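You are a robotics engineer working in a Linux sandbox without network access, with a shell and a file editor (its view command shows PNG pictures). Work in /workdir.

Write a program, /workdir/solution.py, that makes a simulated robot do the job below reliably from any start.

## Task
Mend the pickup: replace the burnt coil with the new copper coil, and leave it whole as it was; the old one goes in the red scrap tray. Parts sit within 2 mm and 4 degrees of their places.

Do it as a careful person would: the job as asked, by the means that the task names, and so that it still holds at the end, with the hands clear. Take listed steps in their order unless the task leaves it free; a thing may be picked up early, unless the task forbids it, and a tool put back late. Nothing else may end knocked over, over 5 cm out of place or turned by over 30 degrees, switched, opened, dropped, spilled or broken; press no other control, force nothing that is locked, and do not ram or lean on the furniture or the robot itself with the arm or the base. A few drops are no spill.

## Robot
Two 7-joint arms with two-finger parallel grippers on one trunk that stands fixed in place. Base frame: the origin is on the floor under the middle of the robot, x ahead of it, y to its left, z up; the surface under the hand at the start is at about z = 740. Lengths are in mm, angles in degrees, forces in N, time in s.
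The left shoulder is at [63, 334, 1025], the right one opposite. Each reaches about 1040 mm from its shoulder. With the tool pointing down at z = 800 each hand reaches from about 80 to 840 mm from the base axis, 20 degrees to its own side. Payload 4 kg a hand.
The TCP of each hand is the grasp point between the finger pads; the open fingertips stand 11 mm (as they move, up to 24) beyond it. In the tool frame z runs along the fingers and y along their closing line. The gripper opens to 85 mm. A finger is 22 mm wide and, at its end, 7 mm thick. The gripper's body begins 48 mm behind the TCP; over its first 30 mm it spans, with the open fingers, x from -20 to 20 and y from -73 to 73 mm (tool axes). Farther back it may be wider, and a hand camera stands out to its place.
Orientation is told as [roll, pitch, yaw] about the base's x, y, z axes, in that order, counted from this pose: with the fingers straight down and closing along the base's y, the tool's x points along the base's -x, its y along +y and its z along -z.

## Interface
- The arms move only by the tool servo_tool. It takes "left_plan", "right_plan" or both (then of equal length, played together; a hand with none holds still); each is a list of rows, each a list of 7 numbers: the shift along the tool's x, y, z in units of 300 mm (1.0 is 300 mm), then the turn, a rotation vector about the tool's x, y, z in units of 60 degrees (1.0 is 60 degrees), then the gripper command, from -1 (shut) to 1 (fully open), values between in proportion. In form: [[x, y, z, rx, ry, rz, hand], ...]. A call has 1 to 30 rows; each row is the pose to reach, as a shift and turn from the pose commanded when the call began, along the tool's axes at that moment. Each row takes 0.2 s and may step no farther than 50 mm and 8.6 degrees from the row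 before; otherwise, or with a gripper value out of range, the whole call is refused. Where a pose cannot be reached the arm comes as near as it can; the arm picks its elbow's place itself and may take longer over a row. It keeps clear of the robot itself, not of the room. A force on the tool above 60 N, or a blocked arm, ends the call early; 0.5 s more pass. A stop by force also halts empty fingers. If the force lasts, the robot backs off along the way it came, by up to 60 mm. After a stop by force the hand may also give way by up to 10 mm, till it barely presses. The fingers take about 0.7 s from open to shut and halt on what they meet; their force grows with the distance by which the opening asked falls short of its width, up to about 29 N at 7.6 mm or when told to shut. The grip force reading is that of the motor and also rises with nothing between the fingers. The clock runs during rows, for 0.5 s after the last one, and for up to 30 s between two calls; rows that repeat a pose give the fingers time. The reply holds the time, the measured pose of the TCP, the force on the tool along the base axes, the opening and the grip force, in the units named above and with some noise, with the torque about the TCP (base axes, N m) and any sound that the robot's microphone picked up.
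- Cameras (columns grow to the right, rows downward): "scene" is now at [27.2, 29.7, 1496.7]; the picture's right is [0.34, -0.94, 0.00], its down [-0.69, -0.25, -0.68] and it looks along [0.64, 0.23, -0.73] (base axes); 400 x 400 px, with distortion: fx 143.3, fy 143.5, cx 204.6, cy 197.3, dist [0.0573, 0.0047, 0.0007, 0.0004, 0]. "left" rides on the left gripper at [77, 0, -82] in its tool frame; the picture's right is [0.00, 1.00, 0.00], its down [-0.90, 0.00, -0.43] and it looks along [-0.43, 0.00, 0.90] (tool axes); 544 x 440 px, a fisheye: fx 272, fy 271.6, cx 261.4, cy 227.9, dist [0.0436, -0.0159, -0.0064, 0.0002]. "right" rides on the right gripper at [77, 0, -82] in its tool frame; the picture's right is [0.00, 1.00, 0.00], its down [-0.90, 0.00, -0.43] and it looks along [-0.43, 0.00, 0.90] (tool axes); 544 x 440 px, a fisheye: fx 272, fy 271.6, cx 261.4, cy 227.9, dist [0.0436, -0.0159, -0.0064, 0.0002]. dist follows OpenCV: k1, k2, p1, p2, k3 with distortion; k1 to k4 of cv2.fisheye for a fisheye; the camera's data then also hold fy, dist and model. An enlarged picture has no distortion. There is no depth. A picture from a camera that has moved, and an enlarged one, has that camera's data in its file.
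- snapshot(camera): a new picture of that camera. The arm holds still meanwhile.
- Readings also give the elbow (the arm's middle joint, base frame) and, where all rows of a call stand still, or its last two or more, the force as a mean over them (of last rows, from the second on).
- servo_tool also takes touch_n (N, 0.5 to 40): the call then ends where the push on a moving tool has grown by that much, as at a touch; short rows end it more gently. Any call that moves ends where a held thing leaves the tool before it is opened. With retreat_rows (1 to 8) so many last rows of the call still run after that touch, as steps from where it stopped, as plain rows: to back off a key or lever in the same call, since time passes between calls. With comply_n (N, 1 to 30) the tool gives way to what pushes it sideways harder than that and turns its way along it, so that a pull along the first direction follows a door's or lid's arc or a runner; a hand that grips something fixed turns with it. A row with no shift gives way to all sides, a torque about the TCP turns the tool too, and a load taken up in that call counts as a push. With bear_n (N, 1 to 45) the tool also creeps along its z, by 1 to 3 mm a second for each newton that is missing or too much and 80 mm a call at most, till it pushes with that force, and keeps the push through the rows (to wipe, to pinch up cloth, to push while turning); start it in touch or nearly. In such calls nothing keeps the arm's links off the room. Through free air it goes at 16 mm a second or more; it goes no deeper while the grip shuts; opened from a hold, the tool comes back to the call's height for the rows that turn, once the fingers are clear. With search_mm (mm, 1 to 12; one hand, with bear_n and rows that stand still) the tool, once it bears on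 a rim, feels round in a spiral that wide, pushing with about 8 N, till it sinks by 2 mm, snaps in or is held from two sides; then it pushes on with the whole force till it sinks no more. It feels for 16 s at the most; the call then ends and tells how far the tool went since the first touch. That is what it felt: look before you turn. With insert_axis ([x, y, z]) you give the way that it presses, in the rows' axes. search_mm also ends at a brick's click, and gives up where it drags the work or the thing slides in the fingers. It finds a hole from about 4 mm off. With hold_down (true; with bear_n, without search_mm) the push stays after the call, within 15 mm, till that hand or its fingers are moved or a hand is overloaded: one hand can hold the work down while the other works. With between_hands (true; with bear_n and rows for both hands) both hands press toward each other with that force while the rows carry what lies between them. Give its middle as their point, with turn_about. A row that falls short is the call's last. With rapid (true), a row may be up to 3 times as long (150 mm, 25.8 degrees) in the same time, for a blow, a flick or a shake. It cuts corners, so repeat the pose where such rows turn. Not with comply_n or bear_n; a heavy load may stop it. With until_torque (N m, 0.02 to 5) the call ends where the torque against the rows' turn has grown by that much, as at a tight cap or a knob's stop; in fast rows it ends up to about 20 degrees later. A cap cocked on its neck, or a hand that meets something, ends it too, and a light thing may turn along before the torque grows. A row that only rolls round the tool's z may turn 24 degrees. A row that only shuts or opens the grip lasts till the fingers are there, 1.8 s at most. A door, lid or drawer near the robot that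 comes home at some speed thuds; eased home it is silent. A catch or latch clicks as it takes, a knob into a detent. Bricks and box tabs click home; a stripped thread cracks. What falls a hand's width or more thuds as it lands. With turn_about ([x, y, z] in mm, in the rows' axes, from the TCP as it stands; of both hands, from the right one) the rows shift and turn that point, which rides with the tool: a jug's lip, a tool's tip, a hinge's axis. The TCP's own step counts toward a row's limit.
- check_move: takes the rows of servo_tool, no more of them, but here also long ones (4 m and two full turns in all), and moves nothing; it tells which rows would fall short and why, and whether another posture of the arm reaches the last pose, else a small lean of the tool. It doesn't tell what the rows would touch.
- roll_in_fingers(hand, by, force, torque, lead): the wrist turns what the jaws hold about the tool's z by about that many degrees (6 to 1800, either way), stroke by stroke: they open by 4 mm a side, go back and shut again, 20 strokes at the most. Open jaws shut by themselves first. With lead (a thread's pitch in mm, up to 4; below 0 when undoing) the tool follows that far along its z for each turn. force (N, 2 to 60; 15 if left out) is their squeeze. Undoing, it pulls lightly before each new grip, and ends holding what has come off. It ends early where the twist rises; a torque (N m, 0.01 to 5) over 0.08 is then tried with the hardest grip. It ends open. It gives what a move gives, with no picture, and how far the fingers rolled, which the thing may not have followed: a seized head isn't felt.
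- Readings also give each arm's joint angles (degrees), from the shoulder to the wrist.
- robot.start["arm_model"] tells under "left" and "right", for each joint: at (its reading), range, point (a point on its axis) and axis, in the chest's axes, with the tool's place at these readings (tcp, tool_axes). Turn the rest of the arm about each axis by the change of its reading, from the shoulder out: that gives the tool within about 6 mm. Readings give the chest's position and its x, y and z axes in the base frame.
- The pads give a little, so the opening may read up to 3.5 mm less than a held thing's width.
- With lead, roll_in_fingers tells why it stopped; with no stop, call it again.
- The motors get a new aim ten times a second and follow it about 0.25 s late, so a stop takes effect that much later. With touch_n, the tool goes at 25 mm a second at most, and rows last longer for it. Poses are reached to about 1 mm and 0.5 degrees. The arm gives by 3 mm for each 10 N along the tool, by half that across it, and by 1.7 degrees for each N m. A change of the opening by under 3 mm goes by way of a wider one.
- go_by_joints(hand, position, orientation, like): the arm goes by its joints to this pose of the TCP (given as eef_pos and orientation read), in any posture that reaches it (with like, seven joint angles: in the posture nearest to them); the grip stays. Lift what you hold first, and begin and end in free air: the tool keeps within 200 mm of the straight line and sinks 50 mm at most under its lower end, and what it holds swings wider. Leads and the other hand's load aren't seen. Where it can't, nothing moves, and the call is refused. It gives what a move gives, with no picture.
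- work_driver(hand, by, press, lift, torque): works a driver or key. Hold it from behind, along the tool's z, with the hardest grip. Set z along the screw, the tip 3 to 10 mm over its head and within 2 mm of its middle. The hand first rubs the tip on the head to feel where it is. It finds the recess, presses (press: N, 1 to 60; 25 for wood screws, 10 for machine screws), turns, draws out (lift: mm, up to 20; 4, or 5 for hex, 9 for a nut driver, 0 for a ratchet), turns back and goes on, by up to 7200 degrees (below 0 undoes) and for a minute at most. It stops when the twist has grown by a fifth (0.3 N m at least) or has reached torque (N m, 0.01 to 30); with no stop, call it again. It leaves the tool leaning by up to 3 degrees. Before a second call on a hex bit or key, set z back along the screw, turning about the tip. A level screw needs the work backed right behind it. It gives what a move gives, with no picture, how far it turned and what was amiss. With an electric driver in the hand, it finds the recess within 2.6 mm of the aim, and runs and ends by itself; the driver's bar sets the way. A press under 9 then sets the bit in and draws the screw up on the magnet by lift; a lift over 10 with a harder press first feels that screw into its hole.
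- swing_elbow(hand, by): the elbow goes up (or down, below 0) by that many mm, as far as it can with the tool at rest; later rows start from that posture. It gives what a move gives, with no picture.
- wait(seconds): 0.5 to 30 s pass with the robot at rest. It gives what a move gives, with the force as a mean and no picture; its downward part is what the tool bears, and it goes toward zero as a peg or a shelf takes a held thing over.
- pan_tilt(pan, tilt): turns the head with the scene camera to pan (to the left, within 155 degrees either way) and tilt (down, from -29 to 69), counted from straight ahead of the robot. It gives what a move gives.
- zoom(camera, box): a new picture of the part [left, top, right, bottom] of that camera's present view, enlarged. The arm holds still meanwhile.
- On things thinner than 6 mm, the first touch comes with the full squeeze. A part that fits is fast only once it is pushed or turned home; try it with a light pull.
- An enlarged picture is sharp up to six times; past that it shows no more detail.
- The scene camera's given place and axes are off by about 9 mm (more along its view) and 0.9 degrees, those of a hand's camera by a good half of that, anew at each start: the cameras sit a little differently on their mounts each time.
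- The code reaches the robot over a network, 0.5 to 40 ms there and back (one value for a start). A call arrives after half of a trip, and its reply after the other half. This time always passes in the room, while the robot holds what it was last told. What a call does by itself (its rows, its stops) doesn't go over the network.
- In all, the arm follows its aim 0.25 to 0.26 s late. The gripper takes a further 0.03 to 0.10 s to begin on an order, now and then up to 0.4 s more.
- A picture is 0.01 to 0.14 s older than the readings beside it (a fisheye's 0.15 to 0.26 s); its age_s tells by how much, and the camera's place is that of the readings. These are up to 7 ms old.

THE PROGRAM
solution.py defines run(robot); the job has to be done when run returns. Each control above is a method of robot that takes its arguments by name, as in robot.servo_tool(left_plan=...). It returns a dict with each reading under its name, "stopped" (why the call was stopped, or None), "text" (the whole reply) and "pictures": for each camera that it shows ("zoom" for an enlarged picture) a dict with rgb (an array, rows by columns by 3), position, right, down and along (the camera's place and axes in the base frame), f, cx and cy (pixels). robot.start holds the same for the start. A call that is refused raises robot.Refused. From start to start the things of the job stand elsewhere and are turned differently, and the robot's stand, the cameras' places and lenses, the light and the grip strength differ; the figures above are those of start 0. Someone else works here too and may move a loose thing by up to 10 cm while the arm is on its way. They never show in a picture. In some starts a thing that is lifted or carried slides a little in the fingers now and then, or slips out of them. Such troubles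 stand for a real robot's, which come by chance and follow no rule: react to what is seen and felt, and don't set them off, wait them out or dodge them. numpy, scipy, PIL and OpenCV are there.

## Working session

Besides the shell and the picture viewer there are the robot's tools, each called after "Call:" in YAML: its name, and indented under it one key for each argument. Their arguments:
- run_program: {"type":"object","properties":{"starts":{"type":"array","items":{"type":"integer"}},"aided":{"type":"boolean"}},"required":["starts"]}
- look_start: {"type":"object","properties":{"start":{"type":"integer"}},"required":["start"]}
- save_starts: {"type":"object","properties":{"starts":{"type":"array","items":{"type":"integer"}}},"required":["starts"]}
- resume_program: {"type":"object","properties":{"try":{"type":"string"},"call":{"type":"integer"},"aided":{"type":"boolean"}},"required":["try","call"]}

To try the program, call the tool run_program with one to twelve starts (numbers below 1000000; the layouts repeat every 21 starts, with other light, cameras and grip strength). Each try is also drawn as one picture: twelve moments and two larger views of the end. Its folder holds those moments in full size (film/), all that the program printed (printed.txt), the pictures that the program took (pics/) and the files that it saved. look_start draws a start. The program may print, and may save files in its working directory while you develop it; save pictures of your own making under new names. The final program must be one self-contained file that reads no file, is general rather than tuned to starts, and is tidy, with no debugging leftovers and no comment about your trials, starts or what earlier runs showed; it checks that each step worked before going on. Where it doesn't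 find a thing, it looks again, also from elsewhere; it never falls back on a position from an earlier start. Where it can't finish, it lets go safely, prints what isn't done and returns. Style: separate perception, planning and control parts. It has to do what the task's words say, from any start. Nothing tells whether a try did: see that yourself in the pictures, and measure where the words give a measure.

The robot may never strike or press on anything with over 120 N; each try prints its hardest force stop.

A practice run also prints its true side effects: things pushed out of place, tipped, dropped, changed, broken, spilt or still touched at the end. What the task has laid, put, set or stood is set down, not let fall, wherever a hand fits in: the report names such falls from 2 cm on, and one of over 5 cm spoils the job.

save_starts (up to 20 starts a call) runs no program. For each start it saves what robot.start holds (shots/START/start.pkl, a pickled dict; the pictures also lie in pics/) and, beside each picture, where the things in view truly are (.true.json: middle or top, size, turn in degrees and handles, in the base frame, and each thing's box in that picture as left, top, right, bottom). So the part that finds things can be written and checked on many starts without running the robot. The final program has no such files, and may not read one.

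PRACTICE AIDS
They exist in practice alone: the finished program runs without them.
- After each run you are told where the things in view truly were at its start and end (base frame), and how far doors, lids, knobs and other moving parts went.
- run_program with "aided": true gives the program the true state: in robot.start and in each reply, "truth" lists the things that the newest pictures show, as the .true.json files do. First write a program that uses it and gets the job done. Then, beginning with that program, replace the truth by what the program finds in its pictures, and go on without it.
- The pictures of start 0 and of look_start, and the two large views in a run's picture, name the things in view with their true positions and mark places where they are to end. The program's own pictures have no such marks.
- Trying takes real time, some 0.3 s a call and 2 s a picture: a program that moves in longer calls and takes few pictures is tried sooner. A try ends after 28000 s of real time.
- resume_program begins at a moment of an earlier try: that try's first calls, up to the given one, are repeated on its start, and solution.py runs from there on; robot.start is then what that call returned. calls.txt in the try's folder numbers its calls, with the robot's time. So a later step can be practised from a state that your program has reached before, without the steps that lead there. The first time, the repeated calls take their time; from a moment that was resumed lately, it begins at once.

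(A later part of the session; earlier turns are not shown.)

```bash
cd /workdir && cat src/a_geometry.py src/c_planning.py src/d_control.py dev/harness.py dev/ed.py dev/lib.py
```

```text
"""Mend a guitar pickup with the left arm.

The cover is pulled off and put by, the burnt coil is laid in the scrap tray, the copper coil is
slid over the six pole pins the same way round as the old one, and the cover is snapped back on.

Lengths are in mm, angles in degrees, forces in N. Poses are 4 x 4 matrices in the base frame.
A part's frame lies in the middle of its top face: x along it (to a coil's round end), z up.
"""
from dataclasses import dataclass
from itertools import product

import cv2
import numpy as np
from scipy.ndimage import maximum_filter
from scipy.optimize import least_squares, minimize
from scipy.spatial import cKDTree
from scipy.spatial.transform import Rotation

# ----------------------------------------------------------------------------------------------
# Geometry
# ----------------------------------------------------------------------------------------------

UP = np.array([0.0, 0.0, 1.0])
FINGERS_DOWN = np.diag([-1.0, 1.0, -1.0, 1.0])
inverse = np.linalg.inv
norm = np.linalg.norm


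def frame(x=0.0, y=0.0, z=0.0, rx=0.0, ry=0.0, rz=0.0):
    """The pose with this origin and this rotation vector."""
    pose = np.eye(4)
    pose[:3, :3] = Rotation.from_rotvec([rx, ry, rz], degrees=True).as_matrix()
    pose[:3, 3] = x, y, z
    return pose


def turn_of(pose):
    return Rotation.from_matrix(pose[:3, :3]).as_rotvec(degrees=True)


def yaw_of(pose):
    return np.degrees(np.arctan2(pose[1, 0], pose[0, 0]))


def tilt_of(pose):
    return np.degrees(np.arccos(np.clip(pose[2, 2], -1, 1)))


def levelled(pose):
    return frame(*pose[:3, 3], rz=yaw_of(pose))


def raised(pose, by):
    return frame(z=by) @ pose


def at_height(pose, z):
    return raised(pose, z - pose[2, 3])


def turned(pose, rotation, about):
    """The pose after a turn (rotation vector, base axes) about a point."""
    return frame(*about, *rotation) @ frame(*-about) @ pose


def apply(pose, points):
    return np.asarray(points, float) @ pose[:3, :3].T + pose[:3, 3]


def unit(vectors):
    return vectors / np.maximum(norm(vectors, axis=-1, keepdims=True), 1e-9)


def wrapped(angle):
    return (angle + 180) % 360 - 180


def facing(pose, yaw):
    """The pose as it is or end for end, whichever points more nearly along yaw."""
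    return pose if abs(wrapped(yaw_of(pose) - yaw)) <= 90 else pose @ frame(rz=180)


def apart(first, second):
    """Distance and angle between two poses."""
    change = inverse(first) @ second
    return norm(change[:3, 3]), norm(turn_of(change))


def block_corners(size):
    """The corners of a block, from the middle of its top face."""
    return np.array(list(product((-0.5, 0.5), (-0.5, 0.5), (-1, 0)))) * size


# ----------------------------------------------------------------------------------------------
# The things of the job
# ----------------------------------------------------------------------------------------------

PIN_PITCH = 10.4
PIN_ROW = (np.arange(6) - 2.5) * PIN_PITCH


class Part:
    """A block with rounded corners, and the points and normals of the edges of its top face."""

    def __init__(self, name, size, corners, fillet=0.0, hole=0.0):
        self.name, self.fillet, self.hole = name, fillet, hole
        self.length, self.width, self.height = size
        self.symmetric = corners[0] == corners[1]
        outline = self._outline(corners)
        rims = self._rims() if hole else []
        edges = np.array(outline + rims)
        self.points = np.pad(edges[:, :2], ((0, 0), (0, 1)))
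        self.normals = np.pad(edges[:, 2:], ((0, 0), (0, 1)))
        self.on_hole = np.arange(len(edges)) >= len(outline)
        self.on_end = ~self.on_hole & (abs(edges[:, 0]) > self.length / 2 - 15)

    def _outline(self, corners):
        half_x, half_y, spacing = self.length / 2, self.width / 2, self.length / 40
        edges = []
        for (end, radius), side in product(zip((-1, 1), corners), (-1, 1)):
            corner_x, corner_y = half_x - radius, half_y - radius
            quarter = [(x, half_y, 0, 1) for x in np.arange(spacing / 2, corner_x, spacing)]
            quarter += [(half_x, y, 1, 0) for y in np.arange(spacing / 2, corner_y, spacing)]
            for angle in np.arange(spacing / radius / 3, np.pi / 2, spacing / radius / 1.5):
                c, s = np.cos(angle), np.sin(angle)
                quarter.append((corner_x + radius * c, corner_y + radius * s, c, s))
            edges += [(end * x, side * y, end * nx, side * ny) for x, y, nx, ny in quarter]
        return edges

    def _rims(self):
        angles = np.linspace(0, 2 * np.pi, 16, endpoint=False)
        return [(x + self.hole / 2 * c, self.hole / 2 * s, -c, -s)
                for x in PIN_ROW for c, s in zip(np.cos(angles), np.sin(angles))]

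    def corners(self):
        return block_corners((self.length, self.width, self.height))

    def contour(self, eye):
        """The edge points; a rounded-off outline is moved to its silhouette as seen from eye."""
        if not self.fillet:
            return self.points
        upper = self.points - self.fillet * (self.normals + UP)
        away = np.sum((upper - eye) * self.normals, axis=1, keepdims=True) + self.fillet
        centres = np.where(away > 0, upper, upper - (self.height - 2 * self.fillet) * UP)
        silhouette = centres + self.fillet * unit(abs(eye[2]) * self.normals + away * UP)
        return np.where(self.on_hole[:, None], self.points, silhouette)


COVER = Part("cover", (87.0, 37.0, 19.2), (3.0, 3.0), fillet=3.0, hole=5.4)
NEW_COIL = Part("copper coil", (80.0, 30.0, 14.0), (7.5, 15.0), hole=5.8)
OLD_COIL = Part("burnt coil", (80.0, 30.0, 14.0), (7.5, 15.0), hole=5.8)
TRAY = Part("scrap tray", (125.0, 85.0, 22.0), (8.0, 8.0), fillet=3.0)

TRAY_WALL, TRAY_FLOOR = 3.0, 4.0

# Heights over the bench of the pickup's base plate and pin tops, and the blocks that make up the
# bare pickup in its jig: length, width, height.
PLATE_HEIGHT, PIN_HEIGHT = 30.0, 47.5
JIG_BLOCKS = ((144, 24, 8), (100, 44, 14), (92, 37, PLATE_HEIGHT), (110, 18, 37),
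              (57, 5, PIN_HEIGHT))



# ----------------------------------------------------------------------------------------------
# Planning
# ----------------------------------------------------------------------------------------------

SHOULDER = np.array([63.0, 334.0, 1025.0])
ARM_LENGTH, WRIST_TO_TCP = 723.0, 309.0
READY_POSITION = (480.0, 310.0, 1060.0)
NOMINAL_BENCH_Z = 740.0
FULL_OPENING = 85.0
CLUTTER_HEIGHT = 40.0
HEADROOM = 10.0

# Sections of a finger: height over its tip, half its width, its thickness outward of the pad.
FINGER_SECTIONS = ((0, 11, 7), (7, 11, 7), (7, 8, 11), (12, 8, 13), (20, 11, 7), (25, 8, 13),
                   (38, 14, 14), (41, 14, 28), (60, 20, 33), (95, 20, 47))


def tip_length(opening):
    """How far the fingertips stand beyond the TCP."""
    return np.interp(opening, (0, 30, 37, 45, 60, 85), (24, 23.6, 23, 21.8, 18.9, 11))


def hand_points(opening):
    """Points on the fingers and under the camera, in the tool's frame."""
    points = [(x, side * (opening / 2 + y), tip_length(opening) - height)
              for height, half_width, thickness in FINGER_SECTIONS for side in (-1, 1)
              for x in np.linspace(-half_width, half_width, 7)
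              for y in np.linspace(0, thickness, 4)]
    return np.array(points + list(product((40, 70, 100), (-22, 0, 22), (-62,))))


def tool_pose(position, yaw, lean=0.0):
    """The tool pointing down, or with its fingers swung ahead by lean."""
    return frame(*position, ry=-lean) @ frame(rz=yaw) @ FINGERS_DOWN


def split_tool(tool):
    """A tool pose as position, lean (a level rotation vector) and yaw.

    The yaw runs from 0 to 360, since the wrist's stop lies near 0: poses that are blended in this
    form never turn through it.
    """
    x, y, z, w = Rotation.from_matrix((tool @ FINGERS_DOWN)[:3, :3]).as_quat()
    yaw = np.degrees(2 * np.arctan2(z, w)) % 360
    return np.r_[tool[:3, 3], turn_of(tool @ FINGERS_DOWN @ frame(rz=-yaw))[:2], yaw]


def straight_path(start, goal, step, turn=7.0):
    """Tool poses from start (left out) to goal, no farther apart than step and turn."""
    first, last = split_tool(start), split_tool(goal)
    change = last - first
    count = int(np.ceil(max(norm(change[:3]) / step, norm(change[3:]) / turn, 1)))
    return [frame(*blend[:5]) @ frame(rz=blend[5]) @ FINGERS_DOWN
            for blend in np.linspace(first, last, count + 1)[1:]]


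def in_reach(tool):
    return norm(apply(tool, (0, 0, -WRIST_TO_TCP)) - SHOULDER) <= ARM_LENGTH


def leaned_into_reach(tool):
    """The pose, leaned about the fingertips as little as lets the arm reach it."""
    tips = apply(tool, (0, 0, 20))
    axis = unit(np.cross(tips - SHOULDER, UP))
    for lean in np.arange(0, 35, 0.5):
        leaned = turned(tool, lean * axis, tips)
        if in_reach(leaned):
            break
    return leaned


def wrist_strain(tool):
    """How far the wrist is turned from the middle of its range."""
    x, y, _ = tool[:3, 3] - SHOULDER
    return abs(split_tool(tool)[5] - 180 - np.degrees(np.arctan2(y, x)))


def survey_poses(near=None):
    """Poses from which the camera overlooks the bench, those over a given place first."""
    places = [(600, 300, 180), (480, 300, 180), (600, 170, 150), (660, 360, 200)]
    if near is not None:
        x, y = near[0, 3], min(near[1, 3], SHOULDER[1] + 60)
        places = [(x - 50, y, 180), (x - 10, y + 30, 110)] + places
    return [leaned_into_reach(tool_pose((x, y, NOMINAL_BENCH_Z + 240), yaw, lean=15))
            for x, y, yaw in places]


def calibration_poses(cover):
    """Views of the cover that differ enough in turn and lean to show how the camera sits."""
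    stances = (((-30, 0, 65), 180, 25), ((-20, 0, 55), 90, 20), ((0, 10, 42), 90, 0),
               ((-40, 0, 42), 180, 0), ((-20, 0, 55), 270, 20), ((0, 0, 42), 270, 0))
    return [leaned_into_reach(tool_pose(cover[:3, 3] + offset, yaw, lean))
            for offset, yaw, lean in stances]


def squared_by_pads(in_hand):
    """A part's pose in the tool's frame once the pads have centred it and turned it square."""
    along = unit(in_hand[:3, 0] * (1, 0, 1))
    across = np.array([0, np.sign(in_hand[1, 1]), 0])
    squared = frame(*in_hand[:3, 3] * (1, 0, 1))
    squared[:3, :3] = np.column_stack([along, across, np.cross(along, across)])
    return squared


@dataclass
class Grasp:
    tool: np.ndarray
    opening: float
    gap: float
    cost: float


class Bench:
    """What is known of the bench: the pickup's seat, where each loose part lies, and clutter."""
    CELL, CORNER, CELLS = 2.0, np.array([250.0, -100.0]), (360, 420)

    def __init__(self, cover):
        self.z = cover[2, 3] - COVER.height - PLATE_HEIGHT
        coil = raised(cover, OLD_COIL.height - COVER.height)
        self.places = {COVER: cover, OLD_COIL: coil}
        self.seats = {COVER: cover, OLD_COIL: coil, NEW_COIL: coil}
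        self.bare = np.zeros(self.CELLS, bool)
        self.to_clutter = np.full(self.CELLS, np.inf)

    def note(self, part, pose):
        """Note where a part is; one with two like ends is taken to have turned the short way."""
        if part.symmetric and part in self.places:
            pose = facing(pose, yaw_of(self.places[part]))
        self.places[part] = pose

    def off_seat(self, part):
        """How far a part is from its seat on the pins."""
        return apart(self.places[part], self.seats[part])[0]

    def is_home(self, part):
        distance, angle = apart(self.places[part], self.seats[part])
        return distance < 1.6 and angle < 3

    def in_tray(self, part):
        corners = apply(inverse(self.places[TRAY]) @ self.places[part], part.corners())
        return bool(np.all(abs(corners[:, :2]) < (TRAY.length / 2 + 4, TRAY.width / 2 + 4))
                    and corners[:, 2].max() < 3)

    def grid(self):
        cells = np.moveaxis(np.indices(self.CELLS), 0, 2)
        return np.dstack([self.CORNER + self.CELL * cells, np.full(self.CELLS, self.z)])

    def map_clutter(self):
        clutter = cv2.morphologyEx(np.uint8(~self.bare), cv2.MORPH_OPEN, np.ones((5, 5)))
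        self.to_clutter = self.CELL * cv2.distanceTransform(1 - clutter, cv2.DIST_L2, 5)

    def note_clutter(self, view):
        """Count as clutter all that no picture has shown to be bare bench or a known thing."""
        known = np.zeros(self.CELLS, np.uint8)
        for pose, size in self.blocks():
            pixels = view.project(apply(pose, block_corners(size)))
            cells = (view.on_plane(pixels, self.z)[:, :2] - self.CORNER) / self.CELL
            cv2.fillConvexPoly(known, cv2.convexHull(np.int32(cells[:, ::-1])), 1)
        self.bare |= plain_bench(view, self.grid()) | (cv2.dilate(known, np.ones((13, 13))) > 0)
        self.map_clutter()

    def note_taken(self, spot):
        """Count a spot as cluttered where something was felt."""
        self.bare &= norm(self.grid()[..., :2] - spot[:2, 3], axis=2) > 20
        self.map_clutter()

    def blocks(self, without=None):
        """The known things as blocks: the pose of the top face, and the size."""
        blocks = [(at_height(self.seats[COVER], self.z + size[2]), size) for size in JIG_BLOCKS]
        for part, pose in self.places.items():
            length, width, height = part.length, part.width, part.height
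            if part is TRAY:
                blocks.append((raised(pose, TRAY_FLOOR - height), (length, width, TRAY_FLOOR)))
                for side in (-0.5, 0.5):
                    blocks += [
                        (pose @ frame(x=side * (length - TRAY_WALL)), (TRAY_WALL, width, height)),
                        (pose @ frame(y=side * (width - TRAY_WALL)), (length, TRAY_WALL, height))]
            elif part is not without:
                blocks.append((pose, (length, width, height)))
        return blocks

    def clutter_gaps(self, points):
        cells = np.clip((points[:, :2] - self.CORNER) / self.CELL, 0, np.array(self.CELLS) - 1)
        return self.to_clutter[tuple(np.rint(cells).astype(int).T)]

    def gaps(self, points, without=None):
        """How far each point is from the nearest known thing; below 0 inside one."""
        gaps = np.inf
        for pose, size in self.blocks(without):
            beyond = abs(apply(inverse(pose), points) + size[2] / 2 * UP) - np.array(size) / 2
            outside = norm(np.maximum(beyond, 0), axis=1)
            gaps = np.minimum(gaps, outside + np.minimum(beyond.max(axis=1), 0))
        return gaps

    def rise_to_clear(self, points, without=None, berth=8.0):
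        """How far points must rise to be level with the highest thing that may be near them.

        Loose things get moved, so the height of the tallest of them holds everywhere.
        """
        floor = self.z + np.where(self.clutter_gaps(points) < berth, CLUTTER_HEIGHT, TRAY.height)
        for pose, size in self.blocks(without):
            level = inverse(levelled(pose))
            corners, local = apply(level @ pose, block_corners(size)), apply(level, points)
< truncated lines 367-383 >
... for mark in zip(level, heights)), goal]
        return [pose for first, second in zip(marks, marks[1:]) if max(apart(first, second)) > 0.01
                for pose in straight_path(first, second, 1.5 * step, turn=8.0)] or [goal]

    def above(self, tool, body, held=None, least=0.0):
        """The tool's pose raised by least or more, till the body's points are over all things."""
        rise = self.rise_to_clear(apply(tool, body), held) + HEADROOM
        return leaned_into_reach(raised(tool, max(rise, least)))

    def grasp(self, part, avoid=()):
        """The best grasp across a part: deep, central and wide, as far as its neighbours allow."""
        def shortfall(choice):
            along, aside, shallower, play = choice
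            return abs(along) / 8 + abs(aside) + shallower + (7 - play) / 2

        depth = part.height - tip_length(part.width) - max(part.fillet, 1.5)
        choices = product((0, -8, 8, -16, 16, -22, 22), (0, -1.5, 1.5), (0, 3, 6), (7, 5, 3))
        best = None
        for choice, turn in product(sorted(choices, key=shortfall), (0, 180)):
            if best and shortfall(choice) >= best.cost:
                break
            along, aside, shallower, play = choice
            tool = leaned_into_reach(
                self.places[part] @ frame(along, aside, shallower - depth, rz=turn) @ FINGERS_DOWN)
            opening = part.width + 2 * play
            points = apply(tool, np.vstack([hand_points(opening), hand_points(part.width)]))
            gap = min(self.gaps(points, part).min(), points[:, 2].min() - self.z + 2)
            cost = (shortfall(choice) + 8 * max(2 - gap, 0)
                    + wrist_strain(tool) / 90 + max(wrist_strain(tool) - 130, 0)
                    + (self.clutter_gaps(points).min() < 5)
                    + 6 * sum(apart(tool, other)[0] < 3 for other in avoid))
            if not best or cost < best.cost:
                best = Grasp(tool, opening, gap, cost)
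        return best

    def free_spot(self, part, near):
        """A level pose for a part on bare bench with room for the fingers, close to a pose."""
        places = self.grid()[::4, ::4].reshape(-1, 3)
        room = np.minimum(self.gaps(places, part), self.clutter_gaps(places))
        stretch = norm(places[:, :2] - SHOULDER[:2], axis=1)
        cost = (2 * norm(places[:, :2] - near[:2, 3], axis=1) + 40 * np.maximum(75 - room, 0)
                + 0.5 * stretch + 40 * np.maximum(stretch - (ARM_LENGTH - 40), 0))
        x, y, _ = places[np.argmin(cost)]
        return frame(x, y, self.z + part.height, rz=yaw_of(near))

    def tray_spot(self, in_hand):
        """The pose of the burnt coil along the middle of the tray that suits the wrist."""
        spot = at_height(self.places[TRAY], self.z + TRAY_FLOOR + OLD_COIL.height)
        return min((spot, spot @ frame(rz=180)),
                   key=lambda pose: wrist_strain(pose @ inverse(in_hand)))


# ----------------------------------------------------------------------------------------------
# Control
# ----------------------------------------------------------------------------------------------

class Mishap(Exception):
    """A step went wrong; it may be tried again."""


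class Arm:
    """The left arm with its gripper and camera."""

    def __init__(self, robot):
        self.robot = robot
        self.reading = robot.start
        self.lens = robot.start["pictures"]["left"]
        self.mount = NOMINAL_MOUNT
        self.opening = FULL_OPENING
        self.last_sound = ""

    @property
    def tool(self):
        turn = Rotation.from_euler("xyz", self.reading["left_orientation"], degrees=True)
        return frame(*self.reading["left_eef_pos"], *turn.as_rotvec(degrees=True)) @ FINGERS_DOWN

    @property
    def width(self):
        return self.reading["left_gripper_width"]

    @property
    def force(self):
        return np.array(self.reading["left_force"], float)

    def play(self, shifts, **options):
        """Play poses given in the tool's present frame; tells whether the call was stopped."""
        grip = 2 * self.opening / FULL_OPENING - 1
        rows = [[*map(float, np.r_[shift[:3, 3] / 300, turn_of(shift) / 60, grip])]
                for shift in shifts]
        self.reading = self.robot.servo_tool(left_plan=rows, **options)
        for line in self.reading["text"].splitlines():
            if line.startswith("heard:"):
                self.last_sound = line
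        return bool(self.reading["stopped"])

    def follow(self, path, **options):
        """Move the tool along a path and let it settle; tells whether it was stopped."""
        path = list(path) + [path[-1]] * 2
        for first in range(0, len(path), 20):
            here = inverse(self.tool)
            if max(np.divide(apart(self.tool, path[first]), (49, 8.5))) > 1:
                path[first:first + 1] = straight_path(self.tool, path[first], 25)
            if self.play([here @ pose for pose in path[first:first + 20]], **options):
                return True
        return False

    def go(self, goal, step=10.0, **options):
        return self.follow(straight_path(self.tool, goal, step), **options)

    def feel(self, goal, force):
        """Creep to a pose; tells whether the tool met something on the way."""
        return self.go(goal, step=1.5, touch_n=force)

    def press(self, z, force):
        """Push straight down till the tool stands firm at about this height, or will not move."""
        for _ in range(3):
            self.feel(at_height(self.tool, z - 8), force)
            if self.tool[2, 3] < z + 0.8:
                return

    def settle(self, goal, within):
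        """Aim at a pose again till the tool stands that close to it sideways."""
        for _ in range(6):
            miss = apply(self.tool, (0, 0, 20)) - apply(goal, (0, 0, 20))
            if norm(miss[:2]) < within and abs(miss[2]) < 1 and apart(self.tool, goal)[1] < 0.4:
                return
            if self.go(goal, touch_n=8):
                return

    def go_by_joints(self, goal):
        """Take up a pose with the elbow high and the wrist in the middle of its range."""
        turn = Rotation.from_matrix((goal @ FINGERS_DOWN)[:3, :3]).as_euler("xyz", degrees=True)
        self.reading = self.robot.go_by_joints(
            hand="left", position=goal[:3, 3].tolist(), orientation=turn.tolist(),
            like=[0, 30, 0, 80, 0, 60, 0])

    def rest(self, rows=3, **options):
        return self.play([np.eye(4)] * rows, **options)

    def set_opening(self, opening):
        if opening != self.opening:
            self.opening = opening
            self.rest(5)

    def snapshot(self):
        return View(self.robot.snapshot(camera="left")["pictures"]["left"], self.tool, self.mount)

    def close_up(self, points, margin):
        """An enlarged picture of some points and what lies within margin of them."""
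        whole = View(self.lens, self.tool, self.mount)
        pixels, size = whole.project(points), np.array(whole.image.shape[1::-1])
        half = np.ptp(pixels, axis=0).max() / 2 + margin * whole.scale_at(points.mean(axis=0))
        half = np.clip(half, 46, 160)
        middle = np.clip((pixels.min(axis=0) + pixels.max(axis=0)) / 2, half, size - half)
        box = [int(edge) for edge in (*middle - half, *middle + half)]
        picture = self.robot.zoom(camera="left", box=box)["pictures"]["zoom"]
        return View(picture, self.tool, self.mount)


def stow_right_arm(robot):
    """Put the idle arm on its own side, clear of the working one."""
    x, y, z = robot.start["right_eef_pos"]
    if y > -300:
        yaw = 45 if robot.start["right_joint angles"][6] > 0 else -45
        robot.go_by_joints(hand="right", position=[400, -330, max(z, 1060)], orientation=[0, 0, yaw])


# ======== development harness (not part of the final program) ========
import pickle as _pk, time as _tm, traceback as _tb, functools as _ft
_LOG = open('log.txt', 'w'); _VIEWS = []; _N = [0]; _D = [0]; _TR = {}
def _P(p): return '[%.1f %.1f %.1f | %.1f %.1f %.1f]' % (*p[:3, 3], *turn_of(inverse(levelled(p)) @ p)[:2], yaw_of(p))
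def _log(*a): print('  ' * _D[0], *a, file=_LOG, flush=True)
def _s(v):
    if isinstance(v, Part): return v.name
    if isinstance(v, np.ndarray) and v.shape == (4, 4): return _P(v if v[2, 2] > 0 else v @ FINGERS_DOWN)
    if isinstance(v, Sighting): return '%s o%.2f h%.2f' % (_P(v.pose), v.outline, v.holes)
    if isinstance(v, Grasp): return '%s open %.0f gap %.1f cost %.1f' % (_s(v.tool), v.opening, v.gap, v.cost)
    if isinstance(v, View): return 'view'
    if isinstance(v, (tuple, list)): return '(' + ', '.join(map(_s, v[:3])) + ')'
    if isinstance(v, float): return '%.2f' % v
    return str(v)[:40]
class _Robot:
    def __init__(s, r): s._r = r; s.start = r.start; s.Refused = r.Refused; s.last = r.start
    def __getattr__(s, n):
        f = getattr(s._r, n)
        def call(**k):
            try: r = f(**k)
            except s.Refused as e:
                _log('REFUSED', n, e); raise
            _N[0] += 1
            o = {a: b for a, b in k.items() if a not in ('left_plan', 'camera', 'like', 'position', 'orientation')}
            if 'left_eef_pos' in r:
                s.last = r
                ex = [x[:150] for x in r['text'].split('\n') if not x.startswith(('t:', 'left_', 'right_', 'chest', 'head', 'left joints', 'right joints'))]
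                ex = ['TOUCH' if 'changed by as much' in x else x for x in ex]
                _log('#%d' % _N[0], n[:5], len(k.get('left_plan', '')), o or '', 't', r['t'], r['left_eef_pos'], r['left_orientation'], 'F', r['left_force'], 'w', r['left_gripper_width'], *ex)
            elif r.get('pictures'):
                _log('#%d' % _N[0], n, 'view', len(_VIEWS))
                p = dict(list(r['pictures'].values())[0]); p['rgb'] = cv2.imencode('.png', p['rgb'])[1]
                _VIEWS.append(dict(pic=p, pos=s.last['left_eef_pos'], rpy=s.last['left_orientation'], call=_N[0], truth=r.get('truth'), mount=_ARM[0].mount, width=s.last['left_gripper_width']))
            for t in r.get('truth') or []:
                if t['name'] in ('copper coil', 'burnt coil', 'pickup cover', 'red scrap tray'):
                    v = (t['centre'], t['yaw'], t['tilt'])
                    if _TR.get(t['name']) != v: _TR[t['name']] = v; _log('      truth', t['name'], *v)
            return r
        return call
def _trace(f, name):
    @_ft.wraps(f)
    def g(*a, **k):
        leaf = not isinstance(a[0], Repair); t0 = _tm.process_time()
        if not leaf: _log('>', name, *[_s(x) for x in a if isinstance(x, (Part, np.ndarray))])
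        _D[0] += 1
        try: r = f(*a, **k)
        except Mishap as e:
            if not getattr(e, 'told', 0): _log('MISHAP', e); e.told = 1
            raise
        finally: _D[0] -= 1
        if leaf: _log('<', name, *[x.name for x in a if isinstance(x, Part)], _s(r), '%.1fs' % (_tm.process_time() - t0))
        if name == 'find_in_fingers' and r: _log('  in hand', _s(FINGERS_DOWN @ inverse(a[0].tool) @ r.pose))
        return r
    return g
for _n, _f in list(vars(Repair).items()):
    if callable(_f) and _n not in ('__init__', 'body', 'check_hold', 'travel', 'hover', 'spot', 'sight', 'look_at_held'): setattr(Repair, _n, _trace(_f, _n))
Bench.grasp = _trace(Bench.grasp, 'grasp')
for _n in ('find_part', 'calibrate', 'find_tray', 'confirm_part', 'find_on_pins', 'find_in_fingers'): globals()[_n] = _trace(globals()[_n], _n)
_ARM = []; _ai = Arm.__init__
def _arm_init(s, r): _ai(s, r); _ARM[:] = [s]
Arm.__init__ = _arm_init
_run = run
def run(robot):
    t = _tm.process_time()
    try: _run(_Robot(robot))
    except Exception as e: _log(_tb.format_exc()); print('CRASH', repr(e))
    finally: _pk.dump(_VIEWS, open('views.pkl', 'wb')); _log('cpu', _tm.process_time() - t)
G='/workdir/src/a_geometry.py'; P='/workdir/src/b_perception.py'; L='/workdir/src/c_planning.py'; C='/workdir/src/d_control.py'; J='/workdir/src/e_job.py'; H='/workdir/dev/harness.py'
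def sub(f,a,b):
    s=open(f).read(); assert s.count(a)==1,(f,a[:60],s.count(a)); open(f,'w').write(s.replace(a,b))
def between(f,a,b,new):
    s=open(f).read(); assert s.count(a)==1,(f,a,s.count(a)); i=s.index(a); j=s.index(b,i+1) if b else len(s); open(f,'w').write(s[:i]+new+s[j:])
import glob,pickle,time,sys
exec(''.join(open(f).read() for f in sorted(glob.glob('/workdir/src/*.py'))))
np.set_printoptions(precision=2, suppress=True, linewidth=200)
def V(s,m=None):
    if 'pic' in s:
        p=dict(s['pic']); p['rgb']=cv2.imdecode(p['rgb'],1)
        T=frame(*s['pos'],*Rotation.from_euler('xyz',s['rpy'],degrees=True).as_rotvec(degrees=True))@FINGERS_DOWN
        return View(p,T,s['mount'] if m is None else m)
    T=np.eye(4); T[:3,:3]=s['R']; T[:3,3]=s['tcp']; return View(s,T,NOMINAL_MOUNT if m is None else m)
def P(p): return np.r_[p[:3,3],turn_of(inverse(levelled(p))@p)[:2],yaw_of(p)]
def SS(s): return s and '%s o%.2f h%.2f'%(P(s.pose),s.outline,s.holes)
def load(run): return pickle.load(open(glob.glob(f'/workdir/runs/{run}/views.pkl')[0],'rb'))
NAMES={'cover':'pickup cover','copper coil':'copper coil','burnt coil':'burnt coil','scrap tray':'red scrap tray'}
def true_pose(s,part):
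    for t in s.get('truth') or []:
        if t['name']==NAMES[part.name]: return frame(*t['centre'],rz=t['yaw'])@frame(z=part.height/2)
def img(v,*drawn,size=500,label=None):
    im=v.image.clip(0,255).astype(np.uint8)[...,::-1].copy(); k=size/max(im.shape[:2]); im=cv2.resize(im,None,fx=k,fy=k,interpolation=cv2.INTER_AREA if k<1 else cv2.INTER_CUBIC)
    for (part,pose),c in zip(drawn,((0,255,0),(255,0,255),(255,255,0),(0,0,255))):
        for q in draw_part(v,part,pose)[1]: cv2.circle(im,tuple(int(x) for x in ((q+.5)*k-.5)*8),6,c,-1,cv2.LINE_AA,3)
    out=np.zeros((size,size,3),np.uint8); out[:im.shape[0],:im.shape[1]]=im[:size,:size]
    if label is not None: cv2.putText(out,str(label),(4,16),0,.55,(0,255,255),1)
    return out
def sheet(ims,cols=3,out='/tmp/m.png'):
    ims=list(ims)
    while len(ims)%cols: ims.append(ims[0]*0)
    cv2.imwrite(out,np.vstack([np.hstack(ims[i:i+cols]) for i in range(0,len(ims),cols)]))
import re
def logged(run):
    """(view index, function, part, pose or None) for each logged perception call."""
    out=[]; vi=None
    for l in open(glob.glob(f'/workdir/runs/{run}/log.txt')[0]):
        m=re.search(r'(zoom|snapshot) view (\d+)',l)
        if m: vi=int(m[2])
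        m=re.search(r'< (find_\w+|confirm_part) (cover|burnt coil|copper coil)? ?(None|\[.*?\])',l)
        if m:
            part={'cover':COVER,'burnt coil':OLD_COIL,'copper coil':NEW_COIL,None:TRAY}[m[2]]; pose=None
            if m[3]!='None':
                x=[float(a) for a in m[3].strip('[]').replace('|','').split()]; pose=frame(*x[:3],rz=x[5])@frame(rx=x[3],ry=x[4])
            out.append((vi,m[1],part,pose))
    return out
def runs(pat): return [d.split('/')[-2] for d in sorted(glob.glob(f'/workdir/runs/{pat}/views.pkl'))]
```

```bash
cd /workdir && cat src/b_perception.py
```

```text
# ----------------------------------------------------------------------------------------------
# Perception
# ----------------------------------------------------------------------------------------------

NOMINAL_MOUNT = frame(77, 0, -81, ry=-25.5) @ frame(rz=90)
MOUNT_SPREAD = np.array([4, 4, 8, 0.5, 0.5, 0.5])

# How far a fit may take a part from its first guess: x, y, z and the turns about them.
LEVEL = np.array([30, 30, 30, 0.001, 0.001, 20])
FREE = np.array([30, 30, 30, 10, 10, 20])
GRIPPED = np.array([10, 1, 10, 0.5, 10, 1])
SEATED = np.array([1, 1, 3, 0.3, 0.3, 0.5])


class View:
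    """A picture of the hand camera, with the pose of the tool that carried it."""

    def __init__(self, picture, tool, mount):
        self.image = cv2.GaussianBlur(np.asarray(picture["rgb"], np.float32), (0, 0), 0.8)
        self.focal = np.array([picture["f"], picture.get("fy", picture["f"])], float)
        self.centre = np.array([picture["cx"], picture["cy"]], float)
        self.tool, self.mount = tool, mount
        self.fisheye = picture.get("model") == "fisheye"
        if self.fisheye:
            self.angles = np.linspace(0, 1.3, 400)
            self.radii = self.angles * np.polyval([*picture["dist"][::-1], 1], self.angles ** 2)

    @property
    def camera(self):
        return self.tool @ self.mount

    def pixels_of(self, local):
        """Where points given in the camera's frame lie in the picture."""
        if self.fisheye:
            angle = np.arctan2(norm(local[..., :2], axis=-1), local[..., 2])
            plane = unit(local[..., :2]) * np.interp(angle, self.angles, self.radii)[..., None]
        else:
            plane = local[..., :2] / np.maximum(local[..., 2:], 1.0)
        return plane * self.focal + self.centre

    def project(self, points):
        return self.pixels_of(apply(inverse(self.camera), points))

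    def rays(self, pixels):
        plane = (np.asarray(pixels, float) - self.centre) / self.focal
        if self.fisheye:
            angle = np.interp(norm(plane, axis=-1), self.radii, self.angles)
            plane = unit(plane) * np.tan(angle)[..., None]
        local = np.concatenate([plane, np.ones_like(plane[..., :1])], axis=-1)
        return unit(local) @ self.camera[:3, :3].T

    def on_plane(self, pixels, z):
        rays, eye = self.rays(pixels), self.camera[:3, 3]
        return eye + rays * (z - eye[2]) / np.minimum(rays[..., 2:], -0.05)

    def scale_at(self, point):
        """Pixels to a millimetre."""
        return self.focal[0] / norm(point - self.camera[:3, 3])

    def shows(self, pixels, margin=2):
        size = np.array(self.image.shape[1::-1])
        return np.all((pixels >= margin) & (pixels < size - 1 - margin), axis=-1)

    def sample(self, pixels, image=None):
        """The picture's values at a list or a grid of pixels."""
        grid = np.float32(pixels if pixels.ndim == 3 else pixels[None])
        values = cv2.remap(self.image if image is None else image, grid, None, cv2.INTER_CUBIC,
                           borderMode=cv2.BORDER_REPLICATE)
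        return values if pixels.ndim == 3 else values[0]


@dataclass
class Edges:
    """Points of a part, and the edges found for them in a picture."""
    points: np.ndarray
    pixels: np.ndarray
    normals: np.ndarray
    found: np.ndarray

    def misses(self, view, part_in_camera):
        drawn = view.pixels_of(apply(part_in_camera, self.points))
        return np.sum((drawn - self.pixels) * self.normals, axis=1) * self.found


@dataclass
class Sighting:
    """A part's pose, and the shares of its ends' outline and its holes that a picture bears out."""
    pose: np.ndarray
    outline: float
    holes: float

    @property
    def score(self):
        return self.outline + self.holes

    @property
    def sure(self):
        return self.score > 1.35


def draw_part(view, part, pose):
    """A part's contour points, with their pixels and their normals in the picture."""
    points = part.contour((inverse(pose) @ view.camera)[:3, 3])
    pixels = view.project(apply(pose, points))
    along = unit(view.project(apply(pose, points + 0.1 * np.cross(UP, part.normals))) - pixels)
    return points, pixels, along[:, ::-1] * [-1, 1]


def find_edges(view, part, pose, reach):
    """Look across each edge of a part, up to reach pixels either way, for a step in the picture."""
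    points, pixels, normals = draw_part(view, part, pose)
    offsets = np.arange(-np.ceil(reach) - 1, np.ceil(reach) + 1.1, 0.5)
    profile = view.sample(pixels[:, None] + normals[:, None] * offsets[:, None])
    slope, offsets = profile[:, 2:] - profile[:, :-2], offsets[1:-1]
    step = np.where(part.on_hole[:, None], -slope.mean(axis=2), norm(slope, axis=2) / np.sqrt(3))
    before, middle, after = step[:, :-2], step[:, 1:-1], step[:, 2:]
    peaks = np.where((middle >= before) & (middle > after) & (middle > 1.5), middle, 0)
    best = np.arange(len(points)), np.argmax(peaks * np.exp(-(offsets[1:-1] / reach) ** 2), axis=1)
    bend = np.minimum(before[best] - 2 * middle[best] + after[best], -1e-6)
    shift = offsets[1:-1][best[1]] + 0.25 * np.clip((before[best] - after[best]) / bend, -1, 1)
    return Edges(points, pixels + normals * shift[:, None], normals,
                 (peaks[best] > 0) & view.shows(pixels))


def softened(misses, scale):
    """Misses made to count for little once they are well over scale."""
    return np.sign(misses) * np.sqrt(np.log1p((misses / scale) ** 2))


def fit_part(view, part, guess, spread, slack=2.0):
    """Draw a part onto its edges in a picture, from a guess that is within slack of them."""
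    scale = view.scale_at(guess[:3, 3])
    in_camera = inverse(view.camera) @ guess
    change = np.zeros(6)
    for reach in np.maximum(np.array([slack, slack / 2, slack / 4, 0.3]) * scale, 1.5):
        edges = find_edges(view, part, guess @ frame(*change * spread), reach)

        def errors(trial):
            misses = edges.misses(view, in_camera @ frame(*trial * spread))
            return np.r_[softened(misses, reach / 4), 2 * trial]

        change = least_squares(errors, change, x_scale="jac", max_nfev=12).x
    pose = guess @ frame(*change * spread)
    edges = find_edges(view, part, pose, max(0.6 * scale, 2.5))
    misses = edges.misses(view, inverse(view.camera) @ pose)
    met = edges.found & (abs(misses) < max(0.2 * scale, 0.8))
    return Sighting(pose, met[part.on_end].mean(), met[part.on_hole].mean())


def fit_either_way(view, part, guess, spread, slack=2.0):
    """The better fit of a part as guessed or end for end."""
    turns = (0,) if part.symmetric else (0, 180)
    fits = [fit_part(view, part, guess @ frame(rz=turn), spread, slack) for turn in turns]
    return max(fits, key=lambda fit: fit.score)


def dark_spots(view, diameter):
    """Middles of the round dark spots of about this many pixels."""
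    shade = np.log(view.image.mean(axis=2) + 25)
    sigma = max(diameter / 3.3, 1.0)
    smooth = cv2.GaussianBlur(shade, (0, 0), sigma)
    xx, yy, xy = (cv2.Sobel(smooth, -1, dx, dy) / 4 for dx, dy in ((2, 0), (0, 2), (1, 1)))
    depth = sigma ** 2 * ((xx + yy) / 2 - np.hypot((xx - yy) / 2, xy))
    peaks = (depth == maximum_filter(depth, int(2 * sigma) * 2 + 1)) & (depth > 0.02)
    spots = []
    for row, column in np.argwhere(peaks[1:-1, 1:-1]) + 1:
        patch = depth[row - 1:row + 2, column - 1:column + 2]
        shifts = [(a - c) / min(2 * (a - 2 * b + c), -1e-9) for a, b, c in (patch[1], patch[:, 1])]
        spots.append(np.add((column, row), shifts))
    return np.reshape(spots, (-1, 2))


def hole_rows(view, z):
    """The pixels of each row of six evenly spaced holes that lies at about this height."""
    middle = view.on_plane(np.array(view.image.shape[1::-1]) / 2, z)
    spots = dark_spots(view, NEW_COIL.hole * view.scale_at(middle))
    if len(spots) < 6:
        return []
    places = view.on_plane(spots, z)
    tree, rows = cKDTree(places), {}
    for pair in tree.query_pairs(1.6 * PIN_PITCH):
        for row in (list(pair), list(pair[::-1])):
            while len(row) < 6:
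                step = places[row[-1]] - places[row[-2]]
                miss, following = tree.query(places[row[-1]] + step)
                if miss > 0.25 * norm(step):
                    break
                row.append(following)
            if len(row) == 6:
                rows[frozenset(row)] = spots[row]
    return list(rows.values())


def row_pose(view, pixels, slope=0.0):
    """The pose of a row of holes that rises at this angle; their pitch tells how far off it is."""
    eye = view.camera[:3, 3]
    rays = view.on_plane(pixels, eye[2] - 1) - eye
    spacing, middle = np.polyfit(PIN_ROW, rays, 1)
    gain, offset = np.polyfit(PIN_ROW, rays * PIN_ROW[:, None] * np.sin(np.radians(slope)), 1)
    depth = np.roots([spacing @ spacing, -2 * spacing @ gain, gain @ gain - 1]).real.max()
    x, y, _ = depth * spacing - gain
    return frame(*eye + depth * middle - offset, rz=np.degrees(np.arctan2(y, x))) @ frame(ry=-slope)


def calibrate(views, poses):
    """The camera's mount and the cover's pose that agree best with several views of the cover."""
    guess = levelled(poses[-1])
    edges = [find_edges(view, COVER, facing(pose, yaw_of(guess)), 2.0)
             for view, pose in zip(views, poses)]

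    def unpack(trial):
        return NOMINAL_MOUNT @ frame(*trial[:6]), guess @ frame(*trial[6:9], rz=trial[9])

    def misses(trial):
        mount, cover = unpack(trial)
        return np.concatenate([found.misses(view, inverse(view.tool @ mount) @ cover)[found.found]
                               for view, found in zip(views, edges)])

    solution = np.zeros(10)
    for scale in (100, 3, 0.8):
        solution = least_squares(
            lambda trial: np.r_[softened(misses(trial), scale), 3 * trial[:6] / MOUNT_SPREAD],
            solution).x
    return *unpack(solution), np.median(abs(misses(solution)))


def balanced(view):
    """The picture's red, green and blue as shares of those of the grey bench."""
    colours = view.image[::3, ::3].reshape(-1, 3)
    greys = colours[(colours.max(axis=1) < 1.4 * colours.min(axis=1)) & (colours[:, 1] > 60)]
    bench = np.median(greys if len(greys) > 200 else colours, axis=0)
    return np.moveaxis((view.image + 3) / (bench + 3), 2, 0)


def best_of(sightings):
    """The best of the sightings that are sure, or None."""
    return max((seen for seen in sightings if seen and seen.sure),
               key=lambda seen: seen.score, default=None)


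def level_if_level(view, part, seen):
    """The sighting fitted anew as lying level, unless the picture shows a clear tilt."""
    level = fit_part(view, part, levelled(seen.pose), LEVEL, slack=1)
    return level if tilt_of(seen.pose) < 2 or level.score > seen.score - 0.05 else seen


def has_shade_of(view, part, pose):
    """Whether the face at this pose is as it should be: dark if burnt, else light."""
    face = view.project(apply(pose, list(product(PIN_ROW, (-7, 7), (0,)))))
    return (np.median(view.sample(face, balanced(view)[1].copy())) < 0.8) == (part is OLD_COIL)


def fit_to_row(view, part, row):
    """A part's best fit to a row of holes: lying level, or else tilted."""
    best = fit_either_way(view, part, row_pose(view, row), FREE)
    for slope, roll in product((0, -15, 15, -30, 30), (0, -20, 20, -40, 40)):
        if best.score > 1.6:
            break
        seen = fit_either_way(view, part, row_pose(view, row, slope) @ frame(rx=roll), FREE)
        best = max(best, seen, key=lambda fit: fit.score)
    return best


def find_part(view, part, bench_z):
    """Find the cover or a coil anywhere in a whole picture, by its holes, shade and outline."""
    rival = NEW_COIL if part is COVER else COVER
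    sightings = []
    for row in hole_rows(view, bench_z + 30):
        guess = row_pose(view, row)
        if -40 < guess[2, 3] - bench_z < 100 and has_shade_of(view, part, guess):
            as_rival = fit_either_way(view, rival, guess, FREE)
            if as_rival.score < 1.7:
                seen = fit_to_row(view, part, row)
                if seen.score > as_rival.score:
                    sightings.append(seen)
    seen = best_of(sightings)
    return seen and level_if_level(view, part, seen)


def confirm_part(view, part, guess):
    """The exact pose of a part that lies about where it is thought to; None if it does not."""
    seen = best_of(fit_either_way(view, part, guess, FREE, slack) for slack in (1.5, 4))
    return seen and level_if_level(view, part, seen)


def find_on_pins(view, part, seat):
    """A part on its seat, either way round. Pins fill the holes, so its outline has to do."""
    seen = max((fit_part(view, part, seat @ frame(rz=turn), SEATED, slack)
                for turn in (0, 180) for slack in (0.8, 2)), key=lambda fit: fit.outline)
    return seen if seen.outline > 0.6 else None


def find_in_fingers(view, part, expected):
    """A held part, which may have slid or swung between the pads."""
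    best = fit_part(view, part, expected, GRIPPED)
    slides = product(range(-24, 25, 4), range(-12, 5, 4), range(-32, 33, 8))
    for x, z, swing in sorted(slides, key=lambda slide: norm(np.multiply(slide, (1, 1, 0.4)))):
        if best.score > 1.55:
            break
        seen = fit_part(view, part, expected @ frame(x, 0, z, ry=swing), GRIPPED)
        best = max(best, seen, key=lambda fit: fit.score)
    return best_of([best, fit_part(view, part, best.pose, GRIPPED, slack=1)])


def find_tray(view, bench_z, last=None):
    """The tray: the pose at which its silhouette has red inside and none outside."""
    red, green, blue = balanced(view)
    mask = np.uint8((red > 2 * green) & (green - blue < 0.15 * (red - blue)) & (red > 0.2))
    redness, rim = cv2.GaussianBlur(np.float32(mask), (0, 0), 1.5), bench_z + TRAY.height

    def shares(place, offsets):
        pose = frame(*place[:2], rim, rz=place[2])
        contour = TRAY.contour((inverse(pose) @ view.camera)[:3, 3])
        pixels = view.project(apply(pose, contour + np.multiply.outer(offsets, TRAY.normals)))
        return np.mean(view.sample(pixels, redness) * view.shows(pixels), axis=1)

    guesses = [] if last is None else [(*last[:2, 3], yaw_of(last))]
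    for patch in cv2.findContours(mask, cv2.RETR_EXTERNAL, cv2.CHAIN_APPROX_NONE)[0]:
        middle, sides, angle = cv2.minAreaRect(np.float32(view.on_plane(patch[:, 0], rim)[:, :2]))
        if TRAY.width / 3 < min(sides) and max(sides) < 1.6 * TRAY.length:
            guesses += [(*middle, angle), (*middle, angle + 90)]
    sightings = []
    for guess in guesses:
        place = minimize(lambda trial: shares(trial, (-9, -4, -1, 1, 4, 9)) @ (-1, -1, -1, 2, 2, 2),
                         guess, method="Nelder-Mead",
                         options=dict(initial_simplex=guess + 8 * np.eye(4, 3), xatol=0.2)).x
        inside, outside = shares(place, (-4, 4))
        if inside > 0.5 and outside < 0.05:
            sightings.append(Sighting(frame(*place[:2], rim, rz=place[2]), inside, 1 - outside))
    return max(sightings, key=lambda seen: seen.score, default=None)


def plain_bench(view, places):
    """Which places of a level grid show as bare bench: even and grey."""
    red, green, blue = np.log(balanced(view))
    shade = cv2.GaussianBlur(green, (0, 0), 1.0)
    slope = np.hypot(cv2.Sobel(shade, -1, 1, 0), cv2.Sobel(shade, -1, 0, 1)) / 8
    plain = (slope < 0.025) & (abs(red - green) + abs(blue - green) < 0.18) & (green > -0.8)
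    pixels = view.project(places)
    return (view.sample(pixels, np.float32(plain)) > 0.5) & view.shows(pixels)
```

```bash
cd /workdir && sed -n 195,235p src/c_planning.py && ls runs | tail -30
```

```text
        return gaps

    def rise_to_clear(self, points, without=None, berth=8.0):
        """How far points must rise to be level with the highest thing that may be near them.

        Loose things get moved, so the height of the tallest of them holds everywhere.
        """
        floor = self.z + np.where(self.clutter_gaps(points) < berth, CLUTTER_HEIGHT, TRAY.height)
        for pose, size in self.blocks(without):
            level = inverse(levelled(pose))
            corners, local = apply(level @ pose, block_corners(size)), apply(level, points)
            near = (local > corners.min(axis=0) - berth) & (local < corners.max(axis=0) + berth)
            top = pose[2, 3] + corners[:, 2].max()
            floor = np.where(near[:, 0] & near[:, 1], np.maximum(floor, top), floor)
        return np.max(floor - points[:, 2])

    def route(self, start, goal, body, held=None, step=18.0):
        """A path that keeps the body's points just over all things: up, across and down."""
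        level = [start] + straight_path(start, goal, step)
        heights = np.array([pose[2, 3] + HEADROOM + self.rise_to_clear(apply(pose, body), held)
                            for pose in level])
        heights = maximum_filter(heights, 3)
        heights[[0, -1]] = np.maximum(heights[[0, -1]], (start[2, 3], goal[2, 3]))
        order = np.arange(len(level))
        heights = np.max(heights - step * abs(order[:, None] - order), axis=1)
        if not held:
            heights = np.maximum(heights, [pose[2, 3] for pose in level])
        marks = [start, *(leaned_into_reach(at_height(*mark)) for mark in zip(level, heights)), goal]
        return [pose for first, second in zip(marks, marks[1:]) if max(apart(first, second)) > 0.01
                for pose in straight_path(first, second, 1.5 * step, turn=8.0)] or [goal]

    def above(self, tool, body, held=None, least=0.0):
        """The tool's pose raised by least or more, till the body's points are over all things."""
        rise = self.rise_to_clear(apply(tool, body), held) + HEADROOM
        return leaned_into_reach(raised(tool, max(rise, least)))

    def grasp(self, part, avoid=()):
        """The best grasp across a part: deep, central and wide, as far as its neighbours allow."""
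        def shortfall(choice):
            along, aside, shallower, play = choice
            return abs(along) / 8 + abs(aside) + shallower + (7 - play) / 2
010_start4
010_start5
010_start6
010_start7
010_start8
011_start1
011_start10
011_start11
011_start12
011_start13
011_start14
011_start15
011_start16
011_start17
011_start18
011_start4
011_start9
012_start18
013_start1
013_start10
013_start11
013_start12
013_start13
013_start14
013_start15
013_start16
013_start17
013_start19
013_start4
013_start9
```

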